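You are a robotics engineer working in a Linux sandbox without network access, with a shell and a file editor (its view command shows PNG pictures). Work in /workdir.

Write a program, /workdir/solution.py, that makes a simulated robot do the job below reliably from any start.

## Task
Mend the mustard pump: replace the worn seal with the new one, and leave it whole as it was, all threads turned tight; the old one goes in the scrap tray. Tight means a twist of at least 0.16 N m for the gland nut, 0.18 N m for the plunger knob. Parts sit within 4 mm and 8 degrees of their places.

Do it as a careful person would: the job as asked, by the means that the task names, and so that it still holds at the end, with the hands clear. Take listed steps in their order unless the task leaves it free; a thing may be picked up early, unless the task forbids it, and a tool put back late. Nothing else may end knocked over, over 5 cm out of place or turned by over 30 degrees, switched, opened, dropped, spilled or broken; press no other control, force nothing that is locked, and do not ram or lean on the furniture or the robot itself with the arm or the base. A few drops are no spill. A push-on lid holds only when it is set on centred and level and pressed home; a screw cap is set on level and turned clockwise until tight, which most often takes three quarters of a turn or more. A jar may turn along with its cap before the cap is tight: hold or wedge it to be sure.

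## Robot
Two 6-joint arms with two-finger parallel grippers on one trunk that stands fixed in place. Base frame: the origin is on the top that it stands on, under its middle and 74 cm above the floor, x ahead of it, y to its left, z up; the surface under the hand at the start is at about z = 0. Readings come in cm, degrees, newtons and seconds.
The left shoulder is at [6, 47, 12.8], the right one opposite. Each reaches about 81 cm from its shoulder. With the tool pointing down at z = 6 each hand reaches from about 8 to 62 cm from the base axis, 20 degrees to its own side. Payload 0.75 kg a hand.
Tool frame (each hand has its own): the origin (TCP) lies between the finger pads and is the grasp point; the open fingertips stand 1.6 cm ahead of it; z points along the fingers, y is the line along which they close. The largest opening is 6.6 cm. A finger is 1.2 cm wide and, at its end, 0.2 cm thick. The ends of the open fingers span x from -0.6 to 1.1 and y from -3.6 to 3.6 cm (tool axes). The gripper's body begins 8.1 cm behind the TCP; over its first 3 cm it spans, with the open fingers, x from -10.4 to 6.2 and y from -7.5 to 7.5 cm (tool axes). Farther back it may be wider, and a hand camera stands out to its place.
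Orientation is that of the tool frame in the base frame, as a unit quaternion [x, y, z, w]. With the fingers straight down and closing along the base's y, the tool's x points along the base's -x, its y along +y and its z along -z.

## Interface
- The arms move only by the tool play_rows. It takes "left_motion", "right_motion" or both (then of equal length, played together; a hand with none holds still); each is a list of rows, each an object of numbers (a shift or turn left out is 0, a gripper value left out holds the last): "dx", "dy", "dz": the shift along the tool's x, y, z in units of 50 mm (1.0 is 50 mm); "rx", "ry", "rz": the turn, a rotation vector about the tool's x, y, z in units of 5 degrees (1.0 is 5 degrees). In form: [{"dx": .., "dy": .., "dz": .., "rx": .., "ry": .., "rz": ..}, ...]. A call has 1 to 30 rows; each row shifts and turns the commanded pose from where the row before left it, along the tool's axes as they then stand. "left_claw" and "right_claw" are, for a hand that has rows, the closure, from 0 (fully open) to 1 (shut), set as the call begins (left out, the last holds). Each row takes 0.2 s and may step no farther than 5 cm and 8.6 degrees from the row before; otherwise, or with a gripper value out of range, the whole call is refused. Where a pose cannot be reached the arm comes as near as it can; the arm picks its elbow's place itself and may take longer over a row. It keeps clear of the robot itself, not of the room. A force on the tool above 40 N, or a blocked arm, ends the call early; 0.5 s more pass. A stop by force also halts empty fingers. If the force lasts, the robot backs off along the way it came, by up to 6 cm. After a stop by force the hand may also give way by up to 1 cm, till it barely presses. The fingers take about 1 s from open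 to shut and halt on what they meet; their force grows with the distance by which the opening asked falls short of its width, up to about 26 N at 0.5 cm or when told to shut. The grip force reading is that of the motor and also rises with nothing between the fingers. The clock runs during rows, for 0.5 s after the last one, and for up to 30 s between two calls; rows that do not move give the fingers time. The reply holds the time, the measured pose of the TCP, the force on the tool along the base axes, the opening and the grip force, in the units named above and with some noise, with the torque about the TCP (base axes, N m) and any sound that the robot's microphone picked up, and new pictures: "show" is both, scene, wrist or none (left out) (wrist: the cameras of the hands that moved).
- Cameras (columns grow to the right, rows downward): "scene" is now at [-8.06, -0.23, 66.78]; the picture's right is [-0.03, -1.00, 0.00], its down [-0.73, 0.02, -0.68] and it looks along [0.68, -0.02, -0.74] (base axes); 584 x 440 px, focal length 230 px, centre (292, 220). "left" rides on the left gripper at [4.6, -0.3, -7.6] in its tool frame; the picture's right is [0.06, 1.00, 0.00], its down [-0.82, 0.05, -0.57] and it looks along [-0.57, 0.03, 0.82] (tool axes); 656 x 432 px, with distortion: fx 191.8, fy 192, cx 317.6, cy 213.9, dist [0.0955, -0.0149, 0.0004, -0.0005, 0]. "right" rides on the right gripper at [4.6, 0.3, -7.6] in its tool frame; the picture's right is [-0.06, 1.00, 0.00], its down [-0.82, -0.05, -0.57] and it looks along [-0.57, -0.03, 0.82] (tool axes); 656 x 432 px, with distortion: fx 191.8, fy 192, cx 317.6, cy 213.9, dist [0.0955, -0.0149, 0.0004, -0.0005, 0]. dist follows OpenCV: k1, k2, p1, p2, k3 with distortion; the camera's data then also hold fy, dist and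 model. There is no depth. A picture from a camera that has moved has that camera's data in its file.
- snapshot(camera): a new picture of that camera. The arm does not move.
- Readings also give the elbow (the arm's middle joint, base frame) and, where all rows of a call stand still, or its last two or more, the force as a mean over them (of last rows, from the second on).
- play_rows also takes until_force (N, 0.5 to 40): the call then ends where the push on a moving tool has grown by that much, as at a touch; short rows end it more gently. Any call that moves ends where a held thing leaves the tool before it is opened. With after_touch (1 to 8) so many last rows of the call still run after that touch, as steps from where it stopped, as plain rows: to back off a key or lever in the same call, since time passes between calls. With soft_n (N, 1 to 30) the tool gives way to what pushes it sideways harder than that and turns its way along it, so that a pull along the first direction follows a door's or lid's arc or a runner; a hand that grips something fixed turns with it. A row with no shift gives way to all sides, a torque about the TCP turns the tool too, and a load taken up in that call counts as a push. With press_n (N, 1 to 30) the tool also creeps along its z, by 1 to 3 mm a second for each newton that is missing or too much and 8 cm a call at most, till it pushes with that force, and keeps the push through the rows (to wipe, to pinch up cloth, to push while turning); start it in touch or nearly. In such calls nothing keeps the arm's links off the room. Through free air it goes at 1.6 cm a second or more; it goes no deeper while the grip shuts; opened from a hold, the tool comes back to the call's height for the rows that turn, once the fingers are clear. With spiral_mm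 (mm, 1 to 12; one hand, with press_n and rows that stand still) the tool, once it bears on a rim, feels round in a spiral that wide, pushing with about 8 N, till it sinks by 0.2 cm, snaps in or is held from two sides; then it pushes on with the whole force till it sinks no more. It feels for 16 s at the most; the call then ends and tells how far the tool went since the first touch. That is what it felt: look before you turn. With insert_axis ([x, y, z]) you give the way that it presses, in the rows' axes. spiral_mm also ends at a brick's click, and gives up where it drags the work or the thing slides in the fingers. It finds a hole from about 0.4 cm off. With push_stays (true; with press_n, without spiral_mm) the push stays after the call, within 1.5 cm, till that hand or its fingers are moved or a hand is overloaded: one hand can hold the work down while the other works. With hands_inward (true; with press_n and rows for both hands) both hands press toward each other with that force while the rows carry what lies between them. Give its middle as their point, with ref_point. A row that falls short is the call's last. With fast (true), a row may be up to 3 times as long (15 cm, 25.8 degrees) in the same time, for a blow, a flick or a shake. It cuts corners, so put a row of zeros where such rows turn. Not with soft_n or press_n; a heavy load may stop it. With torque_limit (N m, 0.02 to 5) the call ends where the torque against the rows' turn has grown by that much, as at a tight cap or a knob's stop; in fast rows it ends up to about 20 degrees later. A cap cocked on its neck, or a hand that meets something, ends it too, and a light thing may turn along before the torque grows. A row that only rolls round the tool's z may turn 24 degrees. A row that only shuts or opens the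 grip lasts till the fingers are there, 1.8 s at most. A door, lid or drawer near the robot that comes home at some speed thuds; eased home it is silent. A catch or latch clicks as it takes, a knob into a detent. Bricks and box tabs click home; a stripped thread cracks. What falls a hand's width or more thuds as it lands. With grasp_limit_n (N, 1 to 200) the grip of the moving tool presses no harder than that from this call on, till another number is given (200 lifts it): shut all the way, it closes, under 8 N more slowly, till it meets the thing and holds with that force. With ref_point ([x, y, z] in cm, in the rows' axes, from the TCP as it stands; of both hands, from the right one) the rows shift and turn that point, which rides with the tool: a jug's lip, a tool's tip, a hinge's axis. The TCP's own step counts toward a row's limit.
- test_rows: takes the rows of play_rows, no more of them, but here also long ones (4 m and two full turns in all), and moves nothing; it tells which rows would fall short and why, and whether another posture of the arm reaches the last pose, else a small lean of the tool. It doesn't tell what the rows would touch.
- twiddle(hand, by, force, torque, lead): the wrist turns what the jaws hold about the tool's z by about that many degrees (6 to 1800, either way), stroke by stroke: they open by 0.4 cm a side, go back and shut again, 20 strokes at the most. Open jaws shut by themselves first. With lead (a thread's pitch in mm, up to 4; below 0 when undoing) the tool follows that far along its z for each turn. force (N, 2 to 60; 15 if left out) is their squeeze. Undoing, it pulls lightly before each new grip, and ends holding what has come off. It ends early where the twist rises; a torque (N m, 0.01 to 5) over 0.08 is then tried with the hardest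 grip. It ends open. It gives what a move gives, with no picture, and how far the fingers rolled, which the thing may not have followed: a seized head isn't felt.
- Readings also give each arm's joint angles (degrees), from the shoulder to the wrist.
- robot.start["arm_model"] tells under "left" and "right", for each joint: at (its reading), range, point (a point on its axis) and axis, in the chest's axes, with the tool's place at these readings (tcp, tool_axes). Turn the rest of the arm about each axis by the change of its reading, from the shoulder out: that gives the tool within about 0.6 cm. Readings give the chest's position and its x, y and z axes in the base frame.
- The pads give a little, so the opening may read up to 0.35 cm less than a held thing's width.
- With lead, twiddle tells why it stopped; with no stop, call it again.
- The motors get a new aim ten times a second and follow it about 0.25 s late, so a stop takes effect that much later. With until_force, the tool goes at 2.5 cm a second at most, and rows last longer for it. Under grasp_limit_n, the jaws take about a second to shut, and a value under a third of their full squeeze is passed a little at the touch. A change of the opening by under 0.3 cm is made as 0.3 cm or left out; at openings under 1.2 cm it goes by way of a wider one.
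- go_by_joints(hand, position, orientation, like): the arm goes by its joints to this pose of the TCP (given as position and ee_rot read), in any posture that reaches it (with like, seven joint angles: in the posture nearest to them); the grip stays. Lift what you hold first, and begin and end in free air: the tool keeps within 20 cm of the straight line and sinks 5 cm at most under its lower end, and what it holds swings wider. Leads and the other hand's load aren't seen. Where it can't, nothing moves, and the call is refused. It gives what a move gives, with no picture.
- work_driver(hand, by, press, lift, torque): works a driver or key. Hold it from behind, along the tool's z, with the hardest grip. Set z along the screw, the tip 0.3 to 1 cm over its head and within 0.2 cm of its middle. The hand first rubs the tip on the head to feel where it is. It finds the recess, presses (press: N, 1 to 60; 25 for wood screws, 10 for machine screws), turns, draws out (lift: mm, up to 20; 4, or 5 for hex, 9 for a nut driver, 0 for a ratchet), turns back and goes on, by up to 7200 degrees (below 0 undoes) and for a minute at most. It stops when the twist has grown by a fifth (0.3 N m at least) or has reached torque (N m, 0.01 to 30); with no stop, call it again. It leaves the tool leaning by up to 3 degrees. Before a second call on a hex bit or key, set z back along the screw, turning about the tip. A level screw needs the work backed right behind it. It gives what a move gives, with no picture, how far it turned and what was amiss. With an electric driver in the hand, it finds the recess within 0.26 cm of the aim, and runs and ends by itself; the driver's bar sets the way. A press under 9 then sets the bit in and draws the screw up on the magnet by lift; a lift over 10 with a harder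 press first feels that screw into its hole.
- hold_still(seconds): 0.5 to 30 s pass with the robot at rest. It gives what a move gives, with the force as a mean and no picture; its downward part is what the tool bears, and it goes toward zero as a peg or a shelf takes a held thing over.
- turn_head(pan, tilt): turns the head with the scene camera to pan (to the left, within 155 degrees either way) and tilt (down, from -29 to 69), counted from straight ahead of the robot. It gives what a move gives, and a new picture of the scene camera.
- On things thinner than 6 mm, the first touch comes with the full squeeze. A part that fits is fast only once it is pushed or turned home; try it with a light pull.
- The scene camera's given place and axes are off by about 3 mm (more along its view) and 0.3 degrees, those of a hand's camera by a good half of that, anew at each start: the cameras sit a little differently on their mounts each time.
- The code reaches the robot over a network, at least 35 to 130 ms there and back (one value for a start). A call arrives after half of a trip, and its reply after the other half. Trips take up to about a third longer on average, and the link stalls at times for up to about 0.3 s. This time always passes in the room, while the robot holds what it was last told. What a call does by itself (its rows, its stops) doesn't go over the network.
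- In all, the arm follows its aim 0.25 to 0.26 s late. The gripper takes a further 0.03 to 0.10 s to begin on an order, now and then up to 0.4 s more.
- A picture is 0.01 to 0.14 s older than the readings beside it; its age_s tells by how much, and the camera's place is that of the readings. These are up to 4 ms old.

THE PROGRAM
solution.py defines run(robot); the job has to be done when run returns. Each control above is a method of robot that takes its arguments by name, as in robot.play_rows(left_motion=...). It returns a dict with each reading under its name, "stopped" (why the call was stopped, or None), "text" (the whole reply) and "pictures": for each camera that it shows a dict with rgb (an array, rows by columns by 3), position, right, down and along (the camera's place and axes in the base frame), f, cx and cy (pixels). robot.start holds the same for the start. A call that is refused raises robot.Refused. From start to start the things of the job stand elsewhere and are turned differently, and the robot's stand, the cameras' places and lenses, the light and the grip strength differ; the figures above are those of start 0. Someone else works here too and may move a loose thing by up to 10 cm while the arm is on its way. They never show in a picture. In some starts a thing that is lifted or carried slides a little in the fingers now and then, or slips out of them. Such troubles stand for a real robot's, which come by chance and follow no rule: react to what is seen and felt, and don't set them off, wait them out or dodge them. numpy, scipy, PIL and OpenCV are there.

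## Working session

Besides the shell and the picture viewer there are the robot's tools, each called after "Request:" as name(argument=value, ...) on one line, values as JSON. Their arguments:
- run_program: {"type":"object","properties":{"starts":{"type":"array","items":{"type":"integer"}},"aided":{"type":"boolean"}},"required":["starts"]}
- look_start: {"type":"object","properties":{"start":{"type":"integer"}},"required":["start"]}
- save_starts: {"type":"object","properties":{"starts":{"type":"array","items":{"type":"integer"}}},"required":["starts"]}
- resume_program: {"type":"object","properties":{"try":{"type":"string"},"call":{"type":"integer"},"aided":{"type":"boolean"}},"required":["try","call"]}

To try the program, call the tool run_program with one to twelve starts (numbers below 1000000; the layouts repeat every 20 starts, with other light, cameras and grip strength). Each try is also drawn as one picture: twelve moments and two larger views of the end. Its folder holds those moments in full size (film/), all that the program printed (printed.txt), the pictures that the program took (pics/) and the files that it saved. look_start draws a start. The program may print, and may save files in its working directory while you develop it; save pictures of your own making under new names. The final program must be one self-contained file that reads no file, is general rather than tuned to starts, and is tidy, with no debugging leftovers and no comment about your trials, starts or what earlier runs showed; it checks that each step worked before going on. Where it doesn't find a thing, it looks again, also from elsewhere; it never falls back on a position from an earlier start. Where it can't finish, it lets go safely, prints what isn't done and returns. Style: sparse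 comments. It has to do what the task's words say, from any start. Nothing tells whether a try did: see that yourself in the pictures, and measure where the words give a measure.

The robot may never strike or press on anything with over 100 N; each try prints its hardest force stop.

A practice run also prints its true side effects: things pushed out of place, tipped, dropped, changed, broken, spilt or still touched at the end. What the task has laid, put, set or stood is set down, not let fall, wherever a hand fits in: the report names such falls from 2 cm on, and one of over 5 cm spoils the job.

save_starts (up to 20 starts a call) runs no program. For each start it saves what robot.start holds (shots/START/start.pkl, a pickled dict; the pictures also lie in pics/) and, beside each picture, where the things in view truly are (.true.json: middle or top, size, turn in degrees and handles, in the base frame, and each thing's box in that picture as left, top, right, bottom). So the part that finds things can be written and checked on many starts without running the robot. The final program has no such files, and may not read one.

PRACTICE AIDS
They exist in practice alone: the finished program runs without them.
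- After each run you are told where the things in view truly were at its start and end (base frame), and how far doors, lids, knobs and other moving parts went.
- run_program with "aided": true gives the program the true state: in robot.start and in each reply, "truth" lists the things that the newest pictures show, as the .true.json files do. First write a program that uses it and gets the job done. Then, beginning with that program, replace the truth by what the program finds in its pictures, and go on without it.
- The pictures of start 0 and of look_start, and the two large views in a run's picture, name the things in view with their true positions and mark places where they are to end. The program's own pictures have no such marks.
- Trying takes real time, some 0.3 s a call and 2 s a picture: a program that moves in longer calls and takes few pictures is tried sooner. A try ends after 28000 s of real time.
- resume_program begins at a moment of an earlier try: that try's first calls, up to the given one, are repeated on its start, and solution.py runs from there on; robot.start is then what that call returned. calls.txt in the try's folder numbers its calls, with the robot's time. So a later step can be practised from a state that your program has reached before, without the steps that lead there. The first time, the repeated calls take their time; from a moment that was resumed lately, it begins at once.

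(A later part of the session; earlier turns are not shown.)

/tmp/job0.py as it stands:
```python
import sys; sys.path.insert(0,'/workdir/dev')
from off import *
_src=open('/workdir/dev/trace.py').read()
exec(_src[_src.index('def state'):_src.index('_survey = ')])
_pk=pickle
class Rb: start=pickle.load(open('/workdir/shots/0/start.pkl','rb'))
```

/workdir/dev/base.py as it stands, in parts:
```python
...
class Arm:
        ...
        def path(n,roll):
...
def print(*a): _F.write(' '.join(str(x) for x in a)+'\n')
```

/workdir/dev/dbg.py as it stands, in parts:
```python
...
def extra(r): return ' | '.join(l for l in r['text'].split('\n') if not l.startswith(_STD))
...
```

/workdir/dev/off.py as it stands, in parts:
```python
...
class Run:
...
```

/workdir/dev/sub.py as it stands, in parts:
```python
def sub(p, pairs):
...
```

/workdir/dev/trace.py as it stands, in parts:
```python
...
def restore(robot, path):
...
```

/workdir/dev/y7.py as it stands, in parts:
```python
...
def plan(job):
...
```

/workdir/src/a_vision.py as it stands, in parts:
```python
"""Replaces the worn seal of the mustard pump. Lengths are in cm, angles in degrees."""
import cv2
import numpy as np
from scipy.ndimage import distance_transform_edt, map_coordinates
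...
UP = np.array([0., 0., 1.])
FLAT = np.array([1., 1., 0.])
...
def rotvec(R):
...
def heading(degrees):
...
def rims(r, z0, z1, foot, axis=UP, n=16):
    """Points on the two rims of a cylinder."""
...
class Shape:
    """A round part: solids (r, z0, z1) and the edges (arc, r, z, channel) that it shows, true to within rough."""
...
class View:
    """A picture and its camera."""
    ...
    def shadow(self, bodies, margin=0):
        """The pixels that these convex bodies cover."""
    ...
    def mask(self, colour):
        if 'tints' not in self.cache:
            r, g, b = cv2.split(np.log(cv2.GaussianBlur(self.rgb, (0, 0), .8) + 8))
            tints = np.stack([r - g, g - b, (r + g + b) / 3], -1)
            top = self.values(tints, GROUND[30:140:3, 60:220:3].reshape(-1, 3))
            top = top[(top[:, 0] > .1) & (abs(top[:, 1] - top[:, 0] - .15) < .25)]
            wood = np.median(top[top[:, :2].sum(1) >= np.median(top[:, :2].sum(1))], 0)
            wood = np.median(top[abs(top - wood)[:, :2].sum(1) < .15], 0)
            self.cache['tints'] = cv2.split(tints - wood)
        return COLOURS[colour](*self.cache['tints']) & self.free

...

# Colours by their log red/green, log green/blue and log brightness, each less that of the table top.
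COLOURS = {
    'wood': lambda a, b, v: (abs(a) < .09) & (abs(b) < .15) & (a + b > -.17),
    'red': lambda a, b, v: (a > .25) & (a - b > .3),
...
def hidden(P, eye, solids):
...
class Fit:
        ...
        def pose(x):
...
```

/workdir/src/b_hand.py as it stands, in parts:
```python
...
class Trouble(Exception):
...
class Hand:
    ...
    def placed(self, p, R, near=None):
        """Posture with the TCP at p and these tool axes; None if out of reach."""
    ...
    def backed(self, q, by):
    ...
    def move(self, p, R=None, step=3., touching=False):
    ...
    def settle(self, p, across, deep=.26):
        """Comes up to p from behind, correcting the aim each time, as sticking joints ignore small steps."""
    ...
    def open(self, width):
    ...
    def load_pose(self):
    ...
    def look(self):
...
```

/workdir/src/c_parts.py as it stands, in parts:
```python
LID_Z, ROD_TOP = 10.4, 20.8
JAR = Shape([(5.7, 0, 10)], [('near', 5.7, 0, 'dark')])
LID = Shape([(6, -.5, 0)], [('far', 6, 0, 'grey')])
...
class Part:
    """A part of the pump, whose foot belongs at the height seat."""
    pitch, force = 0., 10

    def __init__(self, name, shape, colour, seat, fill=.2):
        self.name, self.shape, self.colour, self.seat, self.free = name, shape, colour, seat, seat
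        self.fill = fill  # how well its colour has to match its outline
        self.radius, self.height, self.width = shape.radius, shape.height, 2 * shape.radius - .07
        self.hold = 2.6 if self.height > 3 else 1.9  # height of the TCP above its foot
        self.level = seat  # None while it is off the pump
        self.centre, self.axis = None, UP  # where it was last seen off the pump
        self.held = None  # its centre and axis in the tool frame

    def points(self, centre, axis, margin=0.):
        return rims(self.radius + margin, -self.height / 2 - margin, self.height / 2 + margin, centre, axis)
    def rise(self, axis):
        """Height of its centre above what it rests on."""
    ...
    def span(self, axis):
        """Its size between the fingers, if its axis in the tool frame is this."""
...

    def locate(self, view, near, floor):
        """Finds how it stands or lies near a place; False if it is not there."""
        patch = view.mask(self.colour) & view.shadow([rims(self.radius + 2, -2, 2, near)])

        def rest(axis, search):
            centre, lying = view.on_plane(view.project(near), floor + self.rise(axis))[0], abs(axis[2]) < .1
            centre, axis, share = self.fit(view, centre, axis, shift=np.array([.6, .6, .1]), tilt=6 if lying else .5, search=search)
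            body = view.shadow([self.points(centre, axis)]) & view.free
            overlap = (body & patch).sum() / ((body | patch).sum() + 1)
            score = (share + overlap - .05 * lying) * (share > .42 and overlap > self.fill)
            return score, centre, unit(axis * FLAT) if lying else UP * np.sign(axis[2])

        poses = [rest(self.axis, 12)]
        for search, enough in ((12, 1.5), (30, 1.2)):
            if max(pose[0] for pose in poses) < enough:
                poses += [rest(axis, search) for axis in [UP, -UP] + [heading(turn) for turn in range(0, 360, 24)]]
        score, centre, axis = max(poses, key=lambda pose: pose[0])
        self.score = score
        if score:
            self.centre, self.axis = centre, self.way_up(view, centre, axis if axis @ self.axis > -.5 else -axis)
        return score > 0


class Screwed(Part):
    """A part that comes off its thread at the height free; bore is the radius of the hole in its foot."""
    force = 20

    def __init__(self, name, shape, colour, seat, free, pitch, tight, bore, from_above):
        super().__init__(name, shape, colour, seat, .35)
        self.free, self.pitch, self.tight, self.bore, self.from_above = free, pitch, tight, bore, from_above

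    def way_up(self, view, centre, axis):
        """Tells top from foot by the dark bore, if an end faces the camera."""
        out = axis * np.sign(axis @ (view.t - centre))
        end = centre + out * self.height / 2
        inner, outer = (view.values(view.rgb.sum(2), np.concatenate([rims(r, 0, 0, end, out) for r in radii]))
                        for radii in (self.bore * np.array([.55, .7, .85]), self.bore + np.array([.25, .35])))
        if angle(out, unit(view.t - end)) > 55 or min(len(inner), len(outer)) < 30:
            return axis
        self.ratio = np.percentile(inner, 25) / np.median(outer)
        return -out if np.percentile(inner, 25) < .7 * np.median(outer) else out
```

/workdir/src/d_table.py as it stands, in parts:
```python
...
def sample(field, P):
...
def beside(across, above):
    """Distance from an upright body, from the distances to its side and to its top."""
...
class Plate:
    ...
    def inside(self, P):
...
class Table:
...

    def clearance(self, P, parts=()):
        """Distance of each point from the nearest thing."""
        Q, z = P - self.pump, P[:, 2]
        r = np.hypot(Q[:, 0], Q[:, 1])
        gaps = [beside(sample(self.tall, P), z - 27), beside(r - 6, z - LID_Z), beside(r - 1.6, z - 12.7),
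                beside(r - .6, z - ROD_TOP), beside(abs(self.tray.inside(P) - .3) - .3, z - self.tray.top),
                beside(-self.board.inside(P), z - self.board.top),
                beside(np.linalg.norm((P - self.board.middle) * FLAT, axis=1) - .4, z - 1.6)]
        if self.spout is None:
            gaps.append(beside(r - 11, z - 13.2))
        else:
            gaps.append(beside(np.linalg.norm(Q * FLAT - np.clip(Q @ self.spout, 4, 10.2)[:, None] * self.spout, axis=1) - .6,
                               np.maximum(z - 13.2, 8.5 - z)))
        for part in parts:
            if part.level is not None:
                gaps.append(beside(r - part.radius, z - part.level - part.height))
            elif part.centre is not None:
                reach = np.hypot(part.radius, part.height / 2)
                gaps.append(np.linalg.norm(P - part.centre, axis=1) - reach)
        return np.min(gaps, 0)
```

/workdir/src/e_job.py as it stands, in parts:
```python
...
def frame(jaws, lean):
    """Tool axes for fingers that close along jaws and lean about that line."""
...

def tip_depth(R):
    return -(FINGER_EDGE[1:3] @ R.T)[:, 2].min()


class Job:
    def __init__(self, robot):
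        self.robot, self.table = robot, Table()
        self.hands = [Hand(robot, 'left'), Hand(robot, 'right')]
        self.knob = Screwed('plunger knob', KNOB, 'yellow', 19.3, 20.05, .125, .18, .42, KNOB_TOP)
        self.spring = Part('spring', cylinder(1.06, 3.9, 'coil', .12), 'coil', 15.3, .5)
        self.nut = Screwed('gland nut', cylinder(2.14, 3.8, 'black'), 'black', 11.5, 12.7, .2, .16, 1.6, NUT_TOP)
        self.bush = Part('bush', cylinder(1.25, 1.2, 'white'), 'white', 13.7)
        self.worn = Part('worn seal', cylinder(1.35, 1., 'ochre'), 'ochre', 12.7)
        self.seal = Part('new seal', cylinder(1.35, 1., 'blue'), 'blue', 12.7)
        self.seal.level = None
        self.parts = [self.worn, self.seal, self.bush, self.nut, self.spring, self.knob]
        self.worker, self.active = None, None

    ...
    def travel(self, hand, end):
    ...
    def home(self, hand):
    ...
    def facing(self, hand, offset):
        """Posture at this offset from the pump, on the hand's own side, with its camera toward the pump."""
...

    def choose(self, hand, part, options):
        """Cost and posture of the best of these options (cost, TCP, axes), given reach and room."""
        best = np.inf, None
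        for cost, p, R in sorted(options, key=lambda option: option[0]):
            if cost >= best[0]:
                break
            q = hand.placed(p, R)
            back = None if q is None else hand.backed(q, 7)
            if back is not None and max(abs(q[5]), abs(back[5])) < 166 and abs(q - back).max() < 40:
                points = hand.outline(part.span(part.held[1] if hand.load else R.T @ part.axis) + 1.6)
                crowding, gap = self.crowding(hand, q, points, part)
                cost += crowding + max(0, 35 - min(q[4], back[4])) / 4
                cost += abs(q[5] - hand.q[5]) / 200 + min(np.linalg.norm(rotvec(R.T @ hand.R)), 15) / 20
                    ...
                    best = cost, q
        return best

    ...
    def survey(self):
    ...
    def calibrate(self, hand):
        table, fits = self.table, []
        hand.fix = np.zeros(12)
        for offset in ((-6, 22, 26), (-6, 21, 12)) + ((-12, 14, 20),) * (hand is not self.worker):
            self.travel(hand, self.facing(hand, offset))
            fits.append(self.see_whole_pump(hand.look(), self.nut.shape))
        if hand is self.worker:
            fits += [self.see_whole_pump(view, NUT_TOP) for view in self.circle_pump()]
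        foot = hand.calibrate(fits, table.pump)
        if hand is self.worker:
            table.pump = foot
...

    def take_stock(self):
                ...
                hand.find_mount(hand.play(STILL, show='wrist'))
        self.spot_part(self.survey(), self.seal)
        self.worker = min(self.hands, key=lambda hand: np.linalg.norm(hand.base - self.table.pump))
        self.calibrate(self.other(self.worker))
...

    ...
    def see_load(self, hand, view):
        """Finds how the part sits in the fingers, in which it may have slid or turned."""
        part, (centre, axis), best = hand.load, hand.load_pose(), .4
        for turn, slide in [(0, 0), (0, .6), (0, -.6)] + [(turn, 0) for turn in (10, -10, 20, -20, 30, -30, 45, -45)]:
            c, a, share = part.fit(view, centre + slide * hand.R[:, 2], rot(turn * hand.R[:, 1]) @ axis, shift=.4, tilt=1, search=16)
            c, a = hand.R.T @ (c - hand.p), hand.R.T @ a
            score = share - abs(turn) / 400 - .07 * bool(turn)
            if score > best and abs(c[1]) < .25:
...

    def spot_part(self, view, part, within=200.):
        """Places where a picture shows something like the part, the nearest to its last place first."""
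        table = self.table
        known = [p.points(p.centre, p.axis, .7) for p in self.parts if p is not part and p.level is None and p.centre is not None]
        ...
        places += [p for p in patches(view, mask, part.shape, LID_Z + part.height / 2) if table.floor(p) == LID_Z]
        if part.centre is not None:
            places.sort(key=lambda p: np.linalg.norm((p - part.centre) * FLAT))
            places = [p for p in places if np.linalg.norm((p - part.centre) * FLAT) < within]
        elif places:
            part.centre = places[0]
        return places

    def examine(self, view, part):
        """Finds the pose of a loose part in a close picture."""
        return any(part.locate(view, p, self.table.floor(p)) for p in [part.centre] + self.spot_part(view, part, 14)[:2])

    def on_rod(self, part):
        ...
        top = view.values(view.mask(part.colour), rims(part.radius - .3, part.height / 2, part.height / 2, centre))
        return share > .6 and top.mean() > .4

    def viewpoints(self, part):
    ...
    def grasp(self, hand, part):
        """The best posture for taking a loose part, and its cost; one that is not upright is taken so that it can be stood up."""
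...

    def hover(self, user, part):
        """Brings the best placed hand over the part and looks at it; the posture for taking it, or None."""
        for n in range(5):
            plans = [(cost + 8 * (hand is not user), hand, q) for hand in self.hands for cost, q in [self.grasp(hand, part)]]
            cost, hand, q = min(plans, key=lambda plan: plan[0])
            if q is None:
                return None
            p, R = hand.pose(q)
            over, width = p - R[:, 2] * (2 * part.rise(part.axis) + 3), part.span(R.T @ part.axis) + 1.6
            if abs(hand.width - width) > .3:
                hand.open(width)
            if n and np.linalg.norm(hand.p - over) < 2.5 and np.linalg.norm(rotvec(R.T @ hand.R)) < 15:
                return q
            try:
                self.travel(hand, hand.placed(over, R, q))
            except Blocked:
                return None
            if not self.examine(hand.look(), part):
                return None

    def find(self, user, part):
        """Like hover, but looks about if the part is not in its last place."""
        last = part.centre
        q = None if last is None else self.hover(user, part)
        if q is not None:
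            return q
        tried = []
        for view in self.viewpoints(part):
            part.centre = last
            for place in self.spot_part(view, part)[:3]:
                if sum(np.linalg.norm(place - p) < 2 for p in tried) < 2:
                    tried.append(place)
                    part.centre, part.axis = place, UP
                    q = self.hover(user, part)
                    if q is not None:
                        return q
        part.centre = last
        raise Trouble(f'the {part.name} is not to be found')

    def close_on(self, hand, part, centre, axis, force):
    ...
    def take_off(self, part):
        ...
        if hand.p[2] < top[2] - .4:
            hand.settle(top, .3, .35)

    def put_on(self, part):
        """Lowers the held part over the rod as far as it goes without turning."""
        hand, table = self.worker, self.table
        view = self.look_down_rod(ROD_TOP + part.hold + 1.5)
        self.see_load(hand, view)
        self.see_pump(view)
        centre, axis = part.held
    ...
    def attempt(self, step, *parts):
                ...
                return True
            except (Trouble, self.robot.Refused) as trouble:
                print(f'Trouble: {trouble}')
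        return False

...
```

```bash
cd /workdir && cat > /tmp/g5.py <<'EOF'
import sys; sys.path.insert(0,'/workdir/dev')
from off import *
for name,rng,side in (('031_start0',range(95,104),'right'),('031_start5',range(93,101),'right'),('031_start11',range(93,100),'right'),('031_start6',range(90,97),'left')):
    r=Run(name); print(name)
    for n in rng:
        x=r.log[n]; t=[t for t in x.get('truth',[]) if 'centre' in t and 'spring' in t['name']]
        print(n,x['time_s'],x[side+'_position'],x[side+'_grip_width'],x[side+'_grasp_force'],x[side+'_force'],[(k['centre'],k['tilt'],k['yaw']) for k in t],extra(x)[:80])
    del r
EOF
python /tmp/g5.py; sed -n 96,99p runs/031_start0/calls.txt | cut -c1-600; grep -h -B3 -A3 "left the tool" runs/01{1,3,7}*/dbg.txt | cut -c1-220
```

```text
031_start0
95 184.1 [29.59, -2.98, 17.58] 3.58 0.1 [9.6, 20.0, 4.8] [([29.5, -3.0, 17.3], 0, -90.0)] 
96 185.9 [29.57, -2.99, 17.63] 2.1 9.3 [8.1, 14.4, 2.8] [([29.5, -3.0, 17.4], 0, -90.0)] 
97 188.3 [29.39, -3.03, 24.38] 2.05 8.5 [-10.4, -19.3, -10.8] [([29.5, -2.8, 21.6], 0, -78.0)] 
98 192.4 [33.5, -11.95, 24.25] 0.0 9.3 [-3.1, -4.4, -3.1] [([29.3, -2.9, 17.3], 0, -57.0)] stopped in row 4 (right hand): the held thing left the tool; the commanded pose 
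99 193.8 [33.5, -11.95, 24.26] 0.0 8.7 [-3.5, -3.9, -2.3] [([29.3, -2.9, 17.3], 0, -57.0)] 
100 195.8 [33.49, -11.93, 24.26] 3.5 0.1 [-2.3, -2.3, -1.7] [([29.3, -2.9, 17.3], 0, -57.0)] 
101 199.1 [26.09, -47.23, 33.12] 3.5 0.1 [1.4, 0.3, -5.9] [([29.3, -2.9, 17.3], 0, -57.0)] 
102 200.2 [26.07, -47.27, 33.15] 3.5 0.0 [1.2, -0.2, -5.3] [([29.3, -2.9, 17.3], 0, -57.0)] 
103 208.5 [36.4, -16.01, 5.42] 3.5 0.0 [1.4, 0.7, 4.5] [([29.3, -2.9, 17.3], 0, -57.0)] 
031_start5
93 182.0 [29.89, -8.0, 17.46] 3.59 0.1 [1.7, 1.2, 4.4] [([29.5, -8.0, 17.3], 0, -90.0)] 
94 183.8 [29.82, -7.97, 17.38] 2.07 9.4 [-1.4, -3.4, 2.2] [([29.4, -8.0, 17.3], 0, -87.0)] 
95 186.8 [29.89, -7.9, 24.06] 0.0 0.0 [-0.4, -1.7, -0.4] [([29.4, -7.9, 17.3], 0, -88.0)] stopped in row 9 (right hand): the held thing left the tool; the commanded pose 
96 188.2 [29.89, -7.9, 24.06] 0.0 0.0 [-0.6, -0.6, -0.9] [([29.4, -7.9, 17.3], 0, -88.0)] 
97 189.8 [29.89, -7.9, 24.07] 3.51 0.1 [-2.7, -3.2, -2.0] [([29.4, -7.9, 17.3], 0, -88.0)] 
98 193.6 [26.1, -48.09, 33.13] 3.51 0.0 [-0.6, -0.1, -6.3] [([29.4, -7.9, 17.3], 0, -88.0)] 
99 194.8 [26.04, -48.11, 33.23] 3.51 0.0 [-1.5, 0.7, -6.9] [([29.4, -7.9, 17.3], 0, -88.0)] 
100 198.7 [26.03, -48.13, 33.28] 3.51 0.1 [-0.3, 0.0, -4.4] [([29.4, -7.9, 17.3], 0, -88.0)] 
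031_start11
93 192.8 [33.05, -19.33, 6.98] 2.13 9.2 [1.5, 1.8, 4.0] [([33.1, -19.2, 6.4], 0, 146.0)] 
94 194.6 [32.87, -18.96, 3.72] 2.13 9.0 [2.9, 1.5, 3.7] [([32.9, -18.8, 3.1], 0, 146.0)] 
95 196.0 [32.87, -19.03, 2.59] 2.13 8.9 [1.4, 0.8, 6.5] [([32.9, -18.8, 2.0], 0, 146.0)] 
96 197.0 [32.88, -19.03, 2.58] 2.13 8.5 [2.2, 2.7, -3.1] [([32.9, -18.8, 2.0], 0, 146.0)] 
97 198.0 [32.88, -19.03, 2.59] 3.61 0.0 [2.7, 2.7, -2.1] [([32.9, -18.8, 2.0], 0, 146.0)] 
98 199.6 [32.81, -18.94, 9.7] 3.61 0.0 [1.1, 2.2, -6.7] [([32.9, -18.8, 2.0], 0, 146.0)] 
99 200.4 [32.83, -18.89, 9.76] 3.61 0.0 [2.3, 1.6, -5.5] [([32.9, -18.8, 2.0], 0, 146.0)] 
031_start6
90 179.7 [35.85, 16.27, 6.36] 2.15 8.7 [0.0, -0.5, 3.5] [([35.7, 15.7, 6.2], 0, -78.0)] 
91 180.4 [35.82, 16.26, 6.25] 2.15 8.6 [0.5, -0.3, 4.2] [([35.7, 15.7, 6.1], 1, -78.0)] 
92 182.1 [35.62, 16.29, 2.93] 2.15 8.8 [1.9, -0.9, 3.2] [([35.5, 15.7, 2.8], 1, -78.0)] 
93 183.3 [35.91, 16.53, 1.99] 2.15 9.4 [-1.1, 0.6, 8.4] [([35.7, 15.9, 2.0], 0, -78.0)] 
94 184.2 [35.86, 16.57, 1.98] 2.15 8.7 [3.8, -5.0, -1.1] [([35.7, 16.0, 2.0], 0, -78.0)] 
95 185.6 [35.86, 16.57, 2.0] 3.65 0.0 [-0.8, 0.6, -2.6] [([35.7, 16.0, 2.0], 0, -78.0)] 
96 187.2 [35.83, 16.6, 9.12] 3.65 0.1 [0.9, -2.0, -6.0] [([35.7, 16.0, 2.0], 0, -78.0)] 
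96 185.9 s play_rows
97 188.3 s play_rows
98 192.4 s play_rows
99 193.8 s play_rows
   rel [0.32 0.08 0.26] 2 -90.0 4.0 17.9 136.3 
   rel [0.41 0.08 0.32] 2 -117.0 4.0 17.9 137.7 
   rel [0.39 0.05 0.33] 2 -143.0 4.0 18.0 139.1 
   rel [11.79 -8.92 23.19] 180 108.0 0.0 11.8 141.2 stopped in row 4 (right hand): the held thing left the tool; the commanded pose is now the measured one
   rel [  6.78 -12.58  23.17] 180 108.0 0.0 12.9 142.6 
   rel [  5.24 -11.7   22.75] 180 108.0 0.0 13.4 143.4 
   rel [  4.14 -11.1   22.17] 180 108.0 0.0 12.9 144.2 
--
117 r t 187.8 p [26.17  0.56 22.27] err [-0.55 -0.68 -2.23] rot [-3.35  1.29  0.96] F [  1.2   1.4 -16.1] w 4.03 19.8 
       plunger knob [25.5, 1.1, 21.3] yaw -158.0 tilt 2 [20.1, 22.4]
       mustard pump [27.4, -0.1, 10.6] yaw 47.0 tilt 2 [0.0, 21.2]
118 r t 190.6 p [25.11 -3.5  23.39] err [-0.06  3.94  1.12] rot [-0.05  0.12  2.03] F [ -5.2 -10.2  -6. ] w 0.0 0.1 stopped in row 5 (right hand): the held thing left the tool; the commanded pose is now the measured one
120 r t 198.9 p [ 12.02 -14.    22.08] err [0.02 0.   0.08] rot [ 0.22 -0.18  0.11] F [2.8 9.8 5.2] w 0.0 0.9 
121 r t 201.1 p [ 12.32 -14.06   2.98] go0 err [ 0.32 -0.06  0.18] rot [-0.44 -0.12 -0.38] F [-0.1  1.6  4.5] w 0.0 0.2 
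   pic log 122
--
       mustard pump [27.6, 0.9, 10.4] yaw 48.0 tilt 0 [0.0, 20.8]
142 r t 231.3 p [24.05 -5.43 17.56] err [-1.23  0.7   0.43] rot [ 1.89 -0.04  2.18] F [ 6.  20.5  3. ] w 3.04 11.1 
143 r t 233.6 p [ 12.75 -20.64  20.91] err [ 0.75 -0.64 -1.09] rot [-2.88 -0.44 -2.08] F [  4.5  14.6 -17.8] w 3.72 9.3 
144 r t 235.0 p [ 12.23 -20.9   16.86] go0 err [ 0.23 -0.9  13.96] rot [-1.22 -0.49 -1.29] F [-0.4 -3.8 -2.9] w 3.07 1.6 stopped in row 4 (right hand): the held thing left the tool; the commanded pose is now the measured
   pic log 145
147 r t 237.9 p [ 12.2  -20.61  16.87] go1 err [ 0.2  -0.61 14.97] rot [ 1.33 -0.73 -1.48] F [-1.6 -3.6 -0.3] w 2.79 9.9 stopped in row 3 (right hand): the force on the tool passed its limit at 46 N (the readings are fro
148 r t 239.3 p [ 12.2  -20.58  16.95] grip F [-0.8 -2.9 -0.9] w 6.57 0.0 
--
166 r t 270.8 p [ 11.72 -19.6   14.76] go3 err [0.32 0.6  0.96] rot [  1.97   0.77 -71.39] F [-0.1  3.1  0.9] w 6.57 0.1 stopped in row 2 (right hand): the force on the tool passed its limit at 41 N (the readings are fro
   pic log 167
168 r t 273.8 p [ 11.91 -19.66  14.76] grip F [-0.4 -3.6  0.1] w 3.84 19.0 
169 r t 275.0 p [ 10.4  -19.27  14.94] turn F [-3.4  1.   1.2] w 2.76 17.1 stopped in row 4 (right hand): the held thing left the tool; the commanded pose is now the measured one
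       gland nut [11.3, -20.5, 13.5] yaw 43.0 tilt 1 [11.6, 15.5]
       mustard pump [12.6, -22.2, 10.4] yaw 37.0 tilt 1 [-0.1, 21.0]
170 r t 276.4 p [ 10.7  -19.39  14.86] grip F [-2.6 -4.  -0.4] w 5.64 0.1 
173 r t 280.0 p [ 11.08 -19.87  14.75] go1 err [-0.12  0.43  0.95] rot [  1.41   0.62 -71.64] F [-0.1  2.7  2.3] w 5.64 0.1 stopped in row 1 (right hand): the force on the tool passed its limit at 44 N (the readings are 
174 r t 282.0 p [ 11.64 -19.84  14.83] grip F [5.3 6.4 0.8] w 3.75 19.0 
175 r t 283.3 p [  9.87 -19.65  14.97] turn F [-2.9  0.  -0.5] w 2.79 12.3 stopped in row 4 (right hand): the held thing left the tool; the commanded pose is now the measured one
       gland nut [10.9, -20.5, 13.5] yaw 61.0 tilt 1 [11.5, 15.5]
       mustard pump [12.3, -22.1, 10.4] yaw 41.0 tilt 1 [-0.1, 20.9]
176 r t 284.8 p [ 10.09 -19.67  14.95] grip F [-1.3  1.9  2.4] w 5.61 0.0 
--
8 r t 223.9 lifted p [24.53 -8.   23.91] tilt [ 0.13 -0.25] roll -0 w 4.0 19.8 F [-5.3, -12.6, -6.5] Tz -0.01
         plunger knob [24.6, -8.0, 23.1] yaw -42.0 tilt 1 [22.0, 24.2]
         mustard pump [22.2, -8.1, 10.4] yaw -89.0 tilt 0 [0.0, 20.8]
   ! 10 play_rows stopped in row 8 (right hand): the held thing left the tool; the commanded pose is now the measured one heard: thud | stopped in row 8 (right hand): the held thing left the tool; the commanded pose is n
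15 r t 233.7 down p [ 12.02 -21.97   1.72] tilt [0.   0.19] roll 28 w 0.0 25.8 F [-1.5, -1.1, 13.2] Tz -0.03
         plunger knob [12.3, -24.9, 1.1] yaw -14.0 tilt 0 [0.0, 2.1]
20 r t 238.7 parked p [ 12.46 -22.2    6.17] tilt [ 0.42 -0.11] roll 28 w 6.57 0.1 F [-0.8, -0.2, -5.2] Tz 0.05
```

```bash
cd /workdir && rm -rf /tmp/src_032 && cp -r src /tmp/src_032 && python - <<'EOF'
import sys; sys.path.insert(0,'dev')
from sub import sub
sub('src/a_vision.py',[
('''            top = top[(top[:, 0] > .1) & (abs(top[:, 1] - top[:, 0] - .15) < .25)]
            wood = np.median(top[top[:, :2].sum(1) >= np.median(top[:, :2].sum(1))], 0)
            wood = np.median(top[abs(top - wood)[:, :2].sum(1) < .15], 0)
''','''            top = np.r_[top[(top[:, 0] > .1) & (abs(top[:, 1] - top[:, 0] - .15) < .25)], [WOOD]]
            wood = np.median(top[top[:, :2].sum(1) >= np.median(top[:, :2].sum(1))], 0)
            wood = np.median(np.r_[top[abs(top - wood)[:, :2].sum(1) < .15], [wood]], 0)
'''),
('''# Colours by their log red/green, log green/blue and log brightness, each less that of the table top.
''','''# Colours by their log red/green, log green/blue and log brightness, each less that of the table top.
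WOOD = np.float32([.3, .45, 4.7])
''')])
sub('src/c_parts.py',[
('''    def locate(self, view, near, floor):
        """Finds how it stands or lies near a place; False if it is not there."""
        patch = view.mask(self.colour) & view.shadow([rims(self.radius + 2, -2, 2, near)])
''','''    def locate(self, view, near, table):
        """Finds how it stands or lies near a place; False if it is not there."""
        patch, floor = view.mask(self.colour) & view.shadow([rims(self.radius + 2, -2, 2, near)]), table.floor(near)
'''),
('''            score = (share + overlap - .05 * lying) * (share > .42 and overlap > self.fill)
''','''            room = table.from_pump(self.points(centre, axis)).min() > -.5
            score = (share + overlap - .05 * lying) * (share > .42 and overlap > self.fill and room)
'''),
('''    pitch, force = 0., 10

    def __init__(self, name, shape, colour, seat, fill=.2):
        self.name, self.shape, self.colour, self.seat, self.free = name, shape, colour, seat, seat
''','''    pitch = 0.

    def __init__(self, name, shape, colour, seat, force=20, fill=.2):
        self.name, self.shape, self.colour, self.seat, self.free, self.force = name, shape, colour, seat, seat, force
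'''),
('''    force = 20

''','''
'''),
("colour, seat, .35)","colour, seat, fill=.35)"),
])
sub('src/d_table.py',[
('''    def clearance(self, P, parts=()):
        """Distance of each point from the nearest thing."""
        Q, z = P - self.pump, P[:, 2]
        r = np.hypot(Q[:, 0], Q[:, 1])
        gaps = [beside(sample(self.tall, P), z - 27), beside(r - 6, z - LID_Z), beside(r - 1.6, z - 12.7),
                beside(r - .6, z - ROD_TOP), beside(abs(self.tray.inside(P) - .3) - .3, z - self.tray.top),
                beside(-self.board.inside(P), z - self.board.top),
''','''    def from_pump(self, P):
        r = np.linalg.norm((P - self.pump) * FLAT, axis=1)
        return np.min([beside(r - radius, P[:, 2] - top) for radius, _, top in PUMP], 0)

    def clearance(self, P, parts=()):
        """Distance of each point from the nearest thing."""
        Q, z = P - self.pump, P[:, 2]
        r = np.hypot(Q[:, 0], Q[:, 1])
        gaps = [beside(sample(self.tall, P), z - 27), self.from_pump(P),
                beside(abs(self.tray.inside(P) - .3) - .3, z - self.tray.top), beside(-self.board.inside(P), z - self.board.top),
''')])
sub('src/c_parts.py',[("JAR = Shape(","PUMP = [(5.9, 0, LID_Z), (1.6, LID_Z, 12.7), (.6, 12.7, ROD_TOP)]\nJAR = Shape(")])
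sub('src/e_job.py',[
("'coil', 15.3, .5)","'coil', 15.3, fill=.5)"),
("'ochre', 12.7)","'ochre', 12.7, 10)"),
("'blue', 12.7)","'blue', 12.7, 10)"),
('''    def choose(self, hand, part, options):
        """Cost and posture of the best of these options (cost, TCP, axes), given reach and room."""
''','''    def choose(self, hand, part, options, run_up=7):
        """Cost and posture of the best of these options (cost, TCP, axes), given reach and room."""
'''),
("hand.backed(q, 7)","hand.backed(q, run_up)"),
("        self.spot_part(self.survey(), self.seal)\n","        self.seal.centre = next(iter(self.spot_part(self.survey(), self.seal, self.table.pump)), None)\n"),
('''        for turn, slide in [(0, 0), (0, .6), (0, -.6)] + [(turn, 0) for turn in (10, -10, 20, -20, 30, -30, 45, -45)]:
''','''        slides = [0, .6, -.6] + list(np.arange(1.3, part.height - 1, .7))
        for turn, slide in [(0, slide) for slide in slides] + [(turn, 0) for turn in (10, -10, 20, -20, 30, -30, 45, -45)]:
'''),
("score = share - abs(turn) / 400 - .07 * bool(turn)","score = share - abs(turn) / 400 - .07 * (turn != 0 or slide > 1)"),
('''    def spot_part(self, view, part, within=200.):
        """Places where a picture shows something like the part, the nearest to its last place first."""
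''','''    def spot_part(self, view, part, near, within=45.):
        """Places where a picture shows something like the part, the nearest first."""
'''),
('''        if part.centre is not None:
            places.sort(key=lambda p: np.linalg.norm((p - part.centre) * FLAT))
            places = [p for p in places if np.linalg.norm((p - part.centre) * FLAT) < within]
        elif places:
            part.centre = places[0]
        return places
''','''        away = [np.linalg.norm((p - near) * FLAT) for p in places]
        return [places[i] for i in np.argsort(away) if away[i] < within]
'''),
("part.locate(view, p, self.table.floor(p)) for p in [part.centre] + self.spot_part(view, part, 14)[:2])","part.locate(view, p, self.table) for p in [part.centre] + self.spot_part(view, part, part.centre, 14)[:2])"),
("top.mean() > .4","top.sum() > .4 * len(top)"),
('''    def hover(self, user, part):
        """Brings the best placed hand over the part and looks at it; the posture for taking it, or None."""
        for n in range(5):
            plans = [(cost + 8 * (hand is not user), hand, q) for hand in self.hands for cost, q in [self.grasp(hand, part)]]
            cost, hand, q = min(plans, key=lambda plan: plan[0])
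            if q is None:
                return None
            p, R = hand.pose(q)
            over, width = p - R[:, 2] * (2 * part.rise(part.axis) + 3), part.span(R.T @ part.axis) + 1.6
            if abs(hand.width - width) > .3:
                hand.open(width)
            if n and np.linalg.norm(hand.p - over) < 2.5 and np.linalg.norm(rotvec(R.T @ hand.R)) < 15:
                return q
            try:
                self.travel(hand, hand.placed(over, R, q))
            except Blocked:
                return None
            if not self.examine(hand.look(), part):
                return None

    def find(self, user, part):
        """Like hover, but looks about if the part is not in its last place."""
        last = part.centre
        q = None if last is None else self.hover(user, part)
        if q is not None:
            return q
        tried = []
        for view in self.viewpoints(part):
            part.centre = last
            for place in self.spot_part(view, part)[:3]:
                if sum(np.linalg.norm(place - p) < 2 for p in tried) < 2:
                    tried.append(place)
                    part.centre, part.axis = place, UP
                    q = self.hover(user, part)
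                    if q is not None:
                        return q
        part.centre = last
        raise Trouble(f'the {part.name} is not to be found')
''','''    def lookout(self, hand, part):
        """The best posture for looking down on a loose part, and its cost."""
        options, pump = [], self.table.pump
        for turn in range(0, 360, 30):
            R = frame(heading(turn), 0)
            for height in (5.5, 10, 15, 21):
                p = part.centre + (part.height / 2 + height) * UP - 2 * R[:, 0]
                unseen = hidden(part.points(part.centre, UP) - pump, p + R @ hand.mount - pump, PUMP).mean()
                options.append((height + 30 * unseen, p, R))
        return self.choose(hand, part, options, 1)

    def best_hand(self, user, part, plan):
        plans = [(cost + 8 * (hand is not user), hand, q) for hand in self.hands for cost, q in [plan(hand, part)]]
        return min(plans, key=lambda plan: plan[0])[1:]

    def hover(self, user, part):
        """Brings the best placed hand over the part and looks at it; the posture for taking it, or None."""
        seen = False
        for _ in range(6):
            hand, q = self.best_hand(user, part, self.grasp)
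            if q is not None and (seen or looks_down(hand.pose(q)[1])):
                p, R = hand.pose(q)
                over, width = p - R[:, 2] * (2 * part.rise(part.axis) + 3), part.span(R.T @ part.axis) + 1.6
                if abs(hand.width - width) > .3:
                    hand.open(width)
                if seen and np.linalg.norm(hand.p - over) < 2.5 and np.linalg.norm(rotvec(R.T @ hand.R)) < 15:
                    return q
                self.travel(hand, hand.placed(over, R, q))
                if not looks_down(R):
                    return q
            elif seen:
                return None
            else:
                hand, q = self.best_hand(user if q is None else hand, part, self.lookout)
                self.travel(hand, q)
            if not self.examine(hand.look(), part) and not seen:
                return None
            seen = True

    def guesses(self, part):
        """Puts the part, in mind, at one likely place after another."""
        last, tried = part.centre, []
        if last is not None:
            yield
        part.centre = None
        for view in self.viewpoints(part):
            for place in self.spot_part(view, part, self.table.pump if last is None else last)[:3]:
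                if sum(np.linalg.norm(place - p) < 2 for p in tried) < 2:
                    tried.append(place)
                    part.centre, part.axis = place, UP
                    yield
                    part.centre = None

    def find(self, user, part):
        """Like hover, but looks about if the part is not in its last place."""
        for _ in self.guesses(part):
            with suppress(Blocked):
                q = self.hover(user, part)
                if q is not None:
                    return q
        raise Trouble(f'the {part.name} is not to be found within reach')
'''),
('''def tip_depth(R):''','''def looks_down(R):
    """Whether the camera of a hand with these axes sees what it takes from above."""
    return R[2, 0] > -.6


def tip_depth(R):'''),
('''                try:
                    self.travel(hand, self.facing(hand, offset))
                except Blocked:
                    continue
                yield hand.look()
''','''                with suppress(Blocked):
                    self.travel(hand, self.facing(hand, offset))
                    yield hand.look()
'''),
('''        if not self.examine(hand.look(), part):
            raise Trouble(f'the {part.name} is not where it was set down')
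''','''        if looks_down(R) and not self.examine(hand.look(), part):
            raise Trouble(f'the {part.name} is not where it was set down')
'''),
('''            hand.settle(top, .3, .35)
''','''            hand.settle(top, .3, .35)
        self.see_load(hand, hand.look())
        foot = hand.load_pose()[0][2] - part.height / 2
        if foot < ROD_TOP + .3:
            hand.move(hand.p - (foot - part.free) * UP, step=.8, touching=True)
            part.level = part.free
            raise Trouble(f'the {part.name} has slid in the fingers')
'''),
('''            except (Trouble, self.robot.Refused) as trouble:
''','''            except Exception as trouble:
'''),
])
sub('src/a_vision.py',[("import cv2\n","from contextlib import suppress\n\nimport cv2\n")])
EOF
cat > /tmp/g6.py <<'EOF'
exec(open('/tmp/job0.py').read())
import json
for s in range(20):
    st=pickle.load(open(f'/workdir/shots/{s}/start.pkl','rb'))
    v=View(st['pictures']['scene']); v.mask('wood'); r,g,b=cv2.split(np.log(cv2.GaussianBlur(v.rgb,(0,0),.8)+8))
    wood=[(r-g-v.cache['tints'][0]).mean(),(g-b-v.cache['tints'][1]).mean(),((r+g+b)/3-v.cache['tints'][2]).mean()]
    T={}
    for f in glob.glob(f'/workdir/shots/{s}/pics/*.true.json'):
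        j=json.load(open(f))
        for t in (j if isinstance(j,list) else j.get('things',[])):
            if 'centre' in t: T[t['name']]=np.array(t['centre'])
    print(s,np.array(wood),T.get('new seal'),T.get('plunger knob'), np.linalg.norm((T['new seal']-T['plunger knob'])[:2]) if 'new seal' in T and 'plunger knob' in T else '')
print(frame(heading(0),-52)[2,0], frame(heading(0),-25)[2,0])
EOF
python /tmp/g6.py
```

```text
0 [0.3  0.41 4.68] [ 36.1 -32.2   0.5] [29.5 -3.  20.4] 29.936599673309594
1 [0.21 0.31 4.83] [ 12.9 -19.4   0.5] [29.5 -3.  20.4] 23.334952324785238
2 [0.25 0.33 4.52] [ 34.2 -11.4   0.5] [29.5  2.  20.4] 14.200352108310556
3 [0.28 0.36 4.61] [38.2 -7.8  0.5] [24.5 -8.  20.4] 13.701459776242825
4 [0.23 0.31 4.52] [ 17.8 -15.2   0.5] [29.5  2.  20.4] 20.80216334903656
5 [0.23 0.36 4.72] [ 20.4 -27.4   1.3] [29.5 -8.  20.4] 21.428252378577213
6 [0.21 0.38 4.56] [34.7 -3.4  0.5] [24.5  2.  20.4] 11.54123043700281
7 [0.35 0.38 4.86] [ 22.8 -29.5   0.5] [29.5  2.  20.4] 32.204658048176825
8 [0.28 0.42 4.85] [ 30.5 -16.2   0.5] [29.5 -3.  20.4] 13.23782459469833
9 [0.23 0.36 4.48] [ 42.6 -33.5   0.5] [29.5 -8.  20.4] 28.66810073932349
10 [0.27 0.38 5.09] [ 12.6 -23.9   0.9] [29.5 -3.  20.4] 26.877871939571403
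11 [0.25 0.38 4.49] [  5.2 -16.3   0.5] [29.5 -3.  20.4] 27.701624501101016
12 [0.25 0.32 4.68] [ 32.4 -18.9   0.5] [24.5 -3.  20.4] 17.754436065389402
13 [0.24 0.35 4.44] [  6.2 -23.8   0.5] [24.5 -8.  20.4] 24.177055238386664
14 [0.23 0.31 4.53] [ 26.4 -28.    0.5] [29.5  7.  20.4] 35.1370175171428
15 [0.27 0.34 4.58] [15.1 -3.   0.5] [29.5  7.  20.4] 17.531685600648903
16 [0.24 0.28 4.53] [ 31.  -16.7   0.5] [24.5  2.  20.4] 19.79747458642137
17 [0.25 0.31 4.74] [  8.1 -29.2   0.5] [19.5 -3.  20.4] 28.572714256787016
18 [0.24 0.31 4.66] [ 21.3 -18.8   0.5] [24.5 -8.  20.4] 11.26410227226298
19 [0.25 0.33 4.62] [  6.6 -26.3   0.5] [24.5  2.  20.4] 33.4858178935501
-0.7880107536067219 -0.42261826174069944
```

```bash
cd /workdir && sed -i 's/WOOD = np.float32(\[.3, .45, 4.7\])/WOOD = np.float32([.25, .35, 4.65])/' src/a_vision.py && sed -i 's/near, within=45\.)/near, within=46.)/' src/e_job.py && cat > /tmp/g7.py <<'EOF'
exec(open('/tmp/job0.py').read())
import time
job=restore(Rb,'/workdir/runs/031_start11/cp_1.pkl'); T=job.table
for h in job.hands: h.fix[:]=0
rng=np.random.default_rng(int(sys.argv[1])); N=int(sys.argv[2])
T.tall=T.tall*0+50
order=[job.knob,job.spring,job.nut,job.bush,job.worn]
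res={}; t0=time.time()
for i in range(N):
    T.pump=np.array([rng.choice([19.5,24.5,29.5,29.5]),rng.choice([-8,-3,2,7]),0.])
    T.tray.middle=T.pump+[-3,28,0]; T.board.middle=T.pump+[-3,-24,0]
    k=i%5; part=order[k]
    for j,p in enumerate(order): p.level=p.seat if j>k else None; p.centre=None
    job.seal.centre=None
    lid=rng.random()<.5; th=rng.uniform(0,360)
    lying=rng.random()<(.6 if part is job.spring else .3 if part.pitch else 0)
    part.axis=heading(rng.uniform(0,360)) if lying else UP*rng.choice([1,-1]) if part.pitch else UP
    inner=(2.14 if k<2 else 1.6) if lid else 5.7
    r=inner
    while True:
        c=T.pump+r*heading(th)+(lid*LID_Z+part.rise(part.axis))*UP
        P=part.points(c,part.axis); P=np.r_[P,(P[:16]+P[16:])/2]
        if np.linalg.norm((P-T.pump)[:,:2],axis=1).min()>inner: break
        r+=.05
    extra=rng.uniform(0,max(0,5.5-r) if lid else 3); part.centre=c+extra*heading(th)
    if lid and np.linalg.norm((part.centre-T.pump-[-4.5,0,0])[:2])<part.radius+.5: continue
    for h in job.hands: h.q=job.home(h); h.p,h.R=h.pose(h.q)
    hand,q=job.best_hand(job.hands[1],part,job.grasp)
    key=(part.name,'lid' if lid else 'table','lying' if lying else 'up')
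    res.setdefault(key,[]).append(q is not None)
    if q is None: print('NO',key,T.pump,'r %.1f th %.0f'%(r+extra,th),part.axis)
for k in sorted(res): print(k,sum(res[k]),len(res[k]))
print(time.time()-t0)
EOF
timeout 560 python /tmp/g7.py 0 250
```

```text
(no output)
```

```bash
cd /workdir && (timeout 500 python -u /tmp/g7.py 0 60 > /tmp/o1.txt 2>&1 & timeout 500 python -u /tmp/g7.py 1 60 > /tmp/o2.txt 2>&1; wait); cat /tmp/o1.txt /tmp/o2.txt
```

```text
('bush', 'lid', 'up') 5 5
('bush', 'table', 'up') 7 7
('gland nut', 'lid', 'up') 4 4
('gland nut', 'table', 'lying') 2 2
('gland nut', 'table', 'up') 5 5
('plunger knob', 'lid', 'lying') 2 2
('plunger knob', 'lid', 'up') 4 4
('plunger knob', 'table', 'up') 4 4
('spring', 'lid', 'lying') 3 3
('spring', 'lid', 'up') 1 1
('spring', 'table', 'lying') 3 3
('spring', 'table', 'up') 5 5
('worn seal', 'lid', 'up') 4 4
('worn seal', 'table', 'up') 8 8
185.9556610584259
NO ('spring', 'lid', 'lying') [29.5  7.   0. ] r 3.8 th 135 [-0.36 -0.93  0.  ]
NO ('spring', 'table', 'lying') [29.5  7.   0. ] r 7.9 th 42 [-0.98  0.21  0.  ]
('bush', 'lid', 'up') 5 5
('bush', 'table', 'up') 7 7
('gland nut', 'lid', 'lying') 2 2
('gland nut', 'lid', 'up') 3 3
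('gland nut', 'table', 'up') 7 7
('plunger knob', 'lid', 'lying') 3 3
('plunger knob', 'lid', 'up') 5 5
('plunger knob', 'table', 'up') 4 4
('spring', 'lid', 'lying') 2 3
('spring', 'lid', 'up') 2 2
('spring', 'table', 'lying') 3 4
('spring', 'table', 'up') 1 1
('worn seal', 'lid', 'up') 4 4
('worn seal', 'table', 'up') 8 8
177.68530869483948
```

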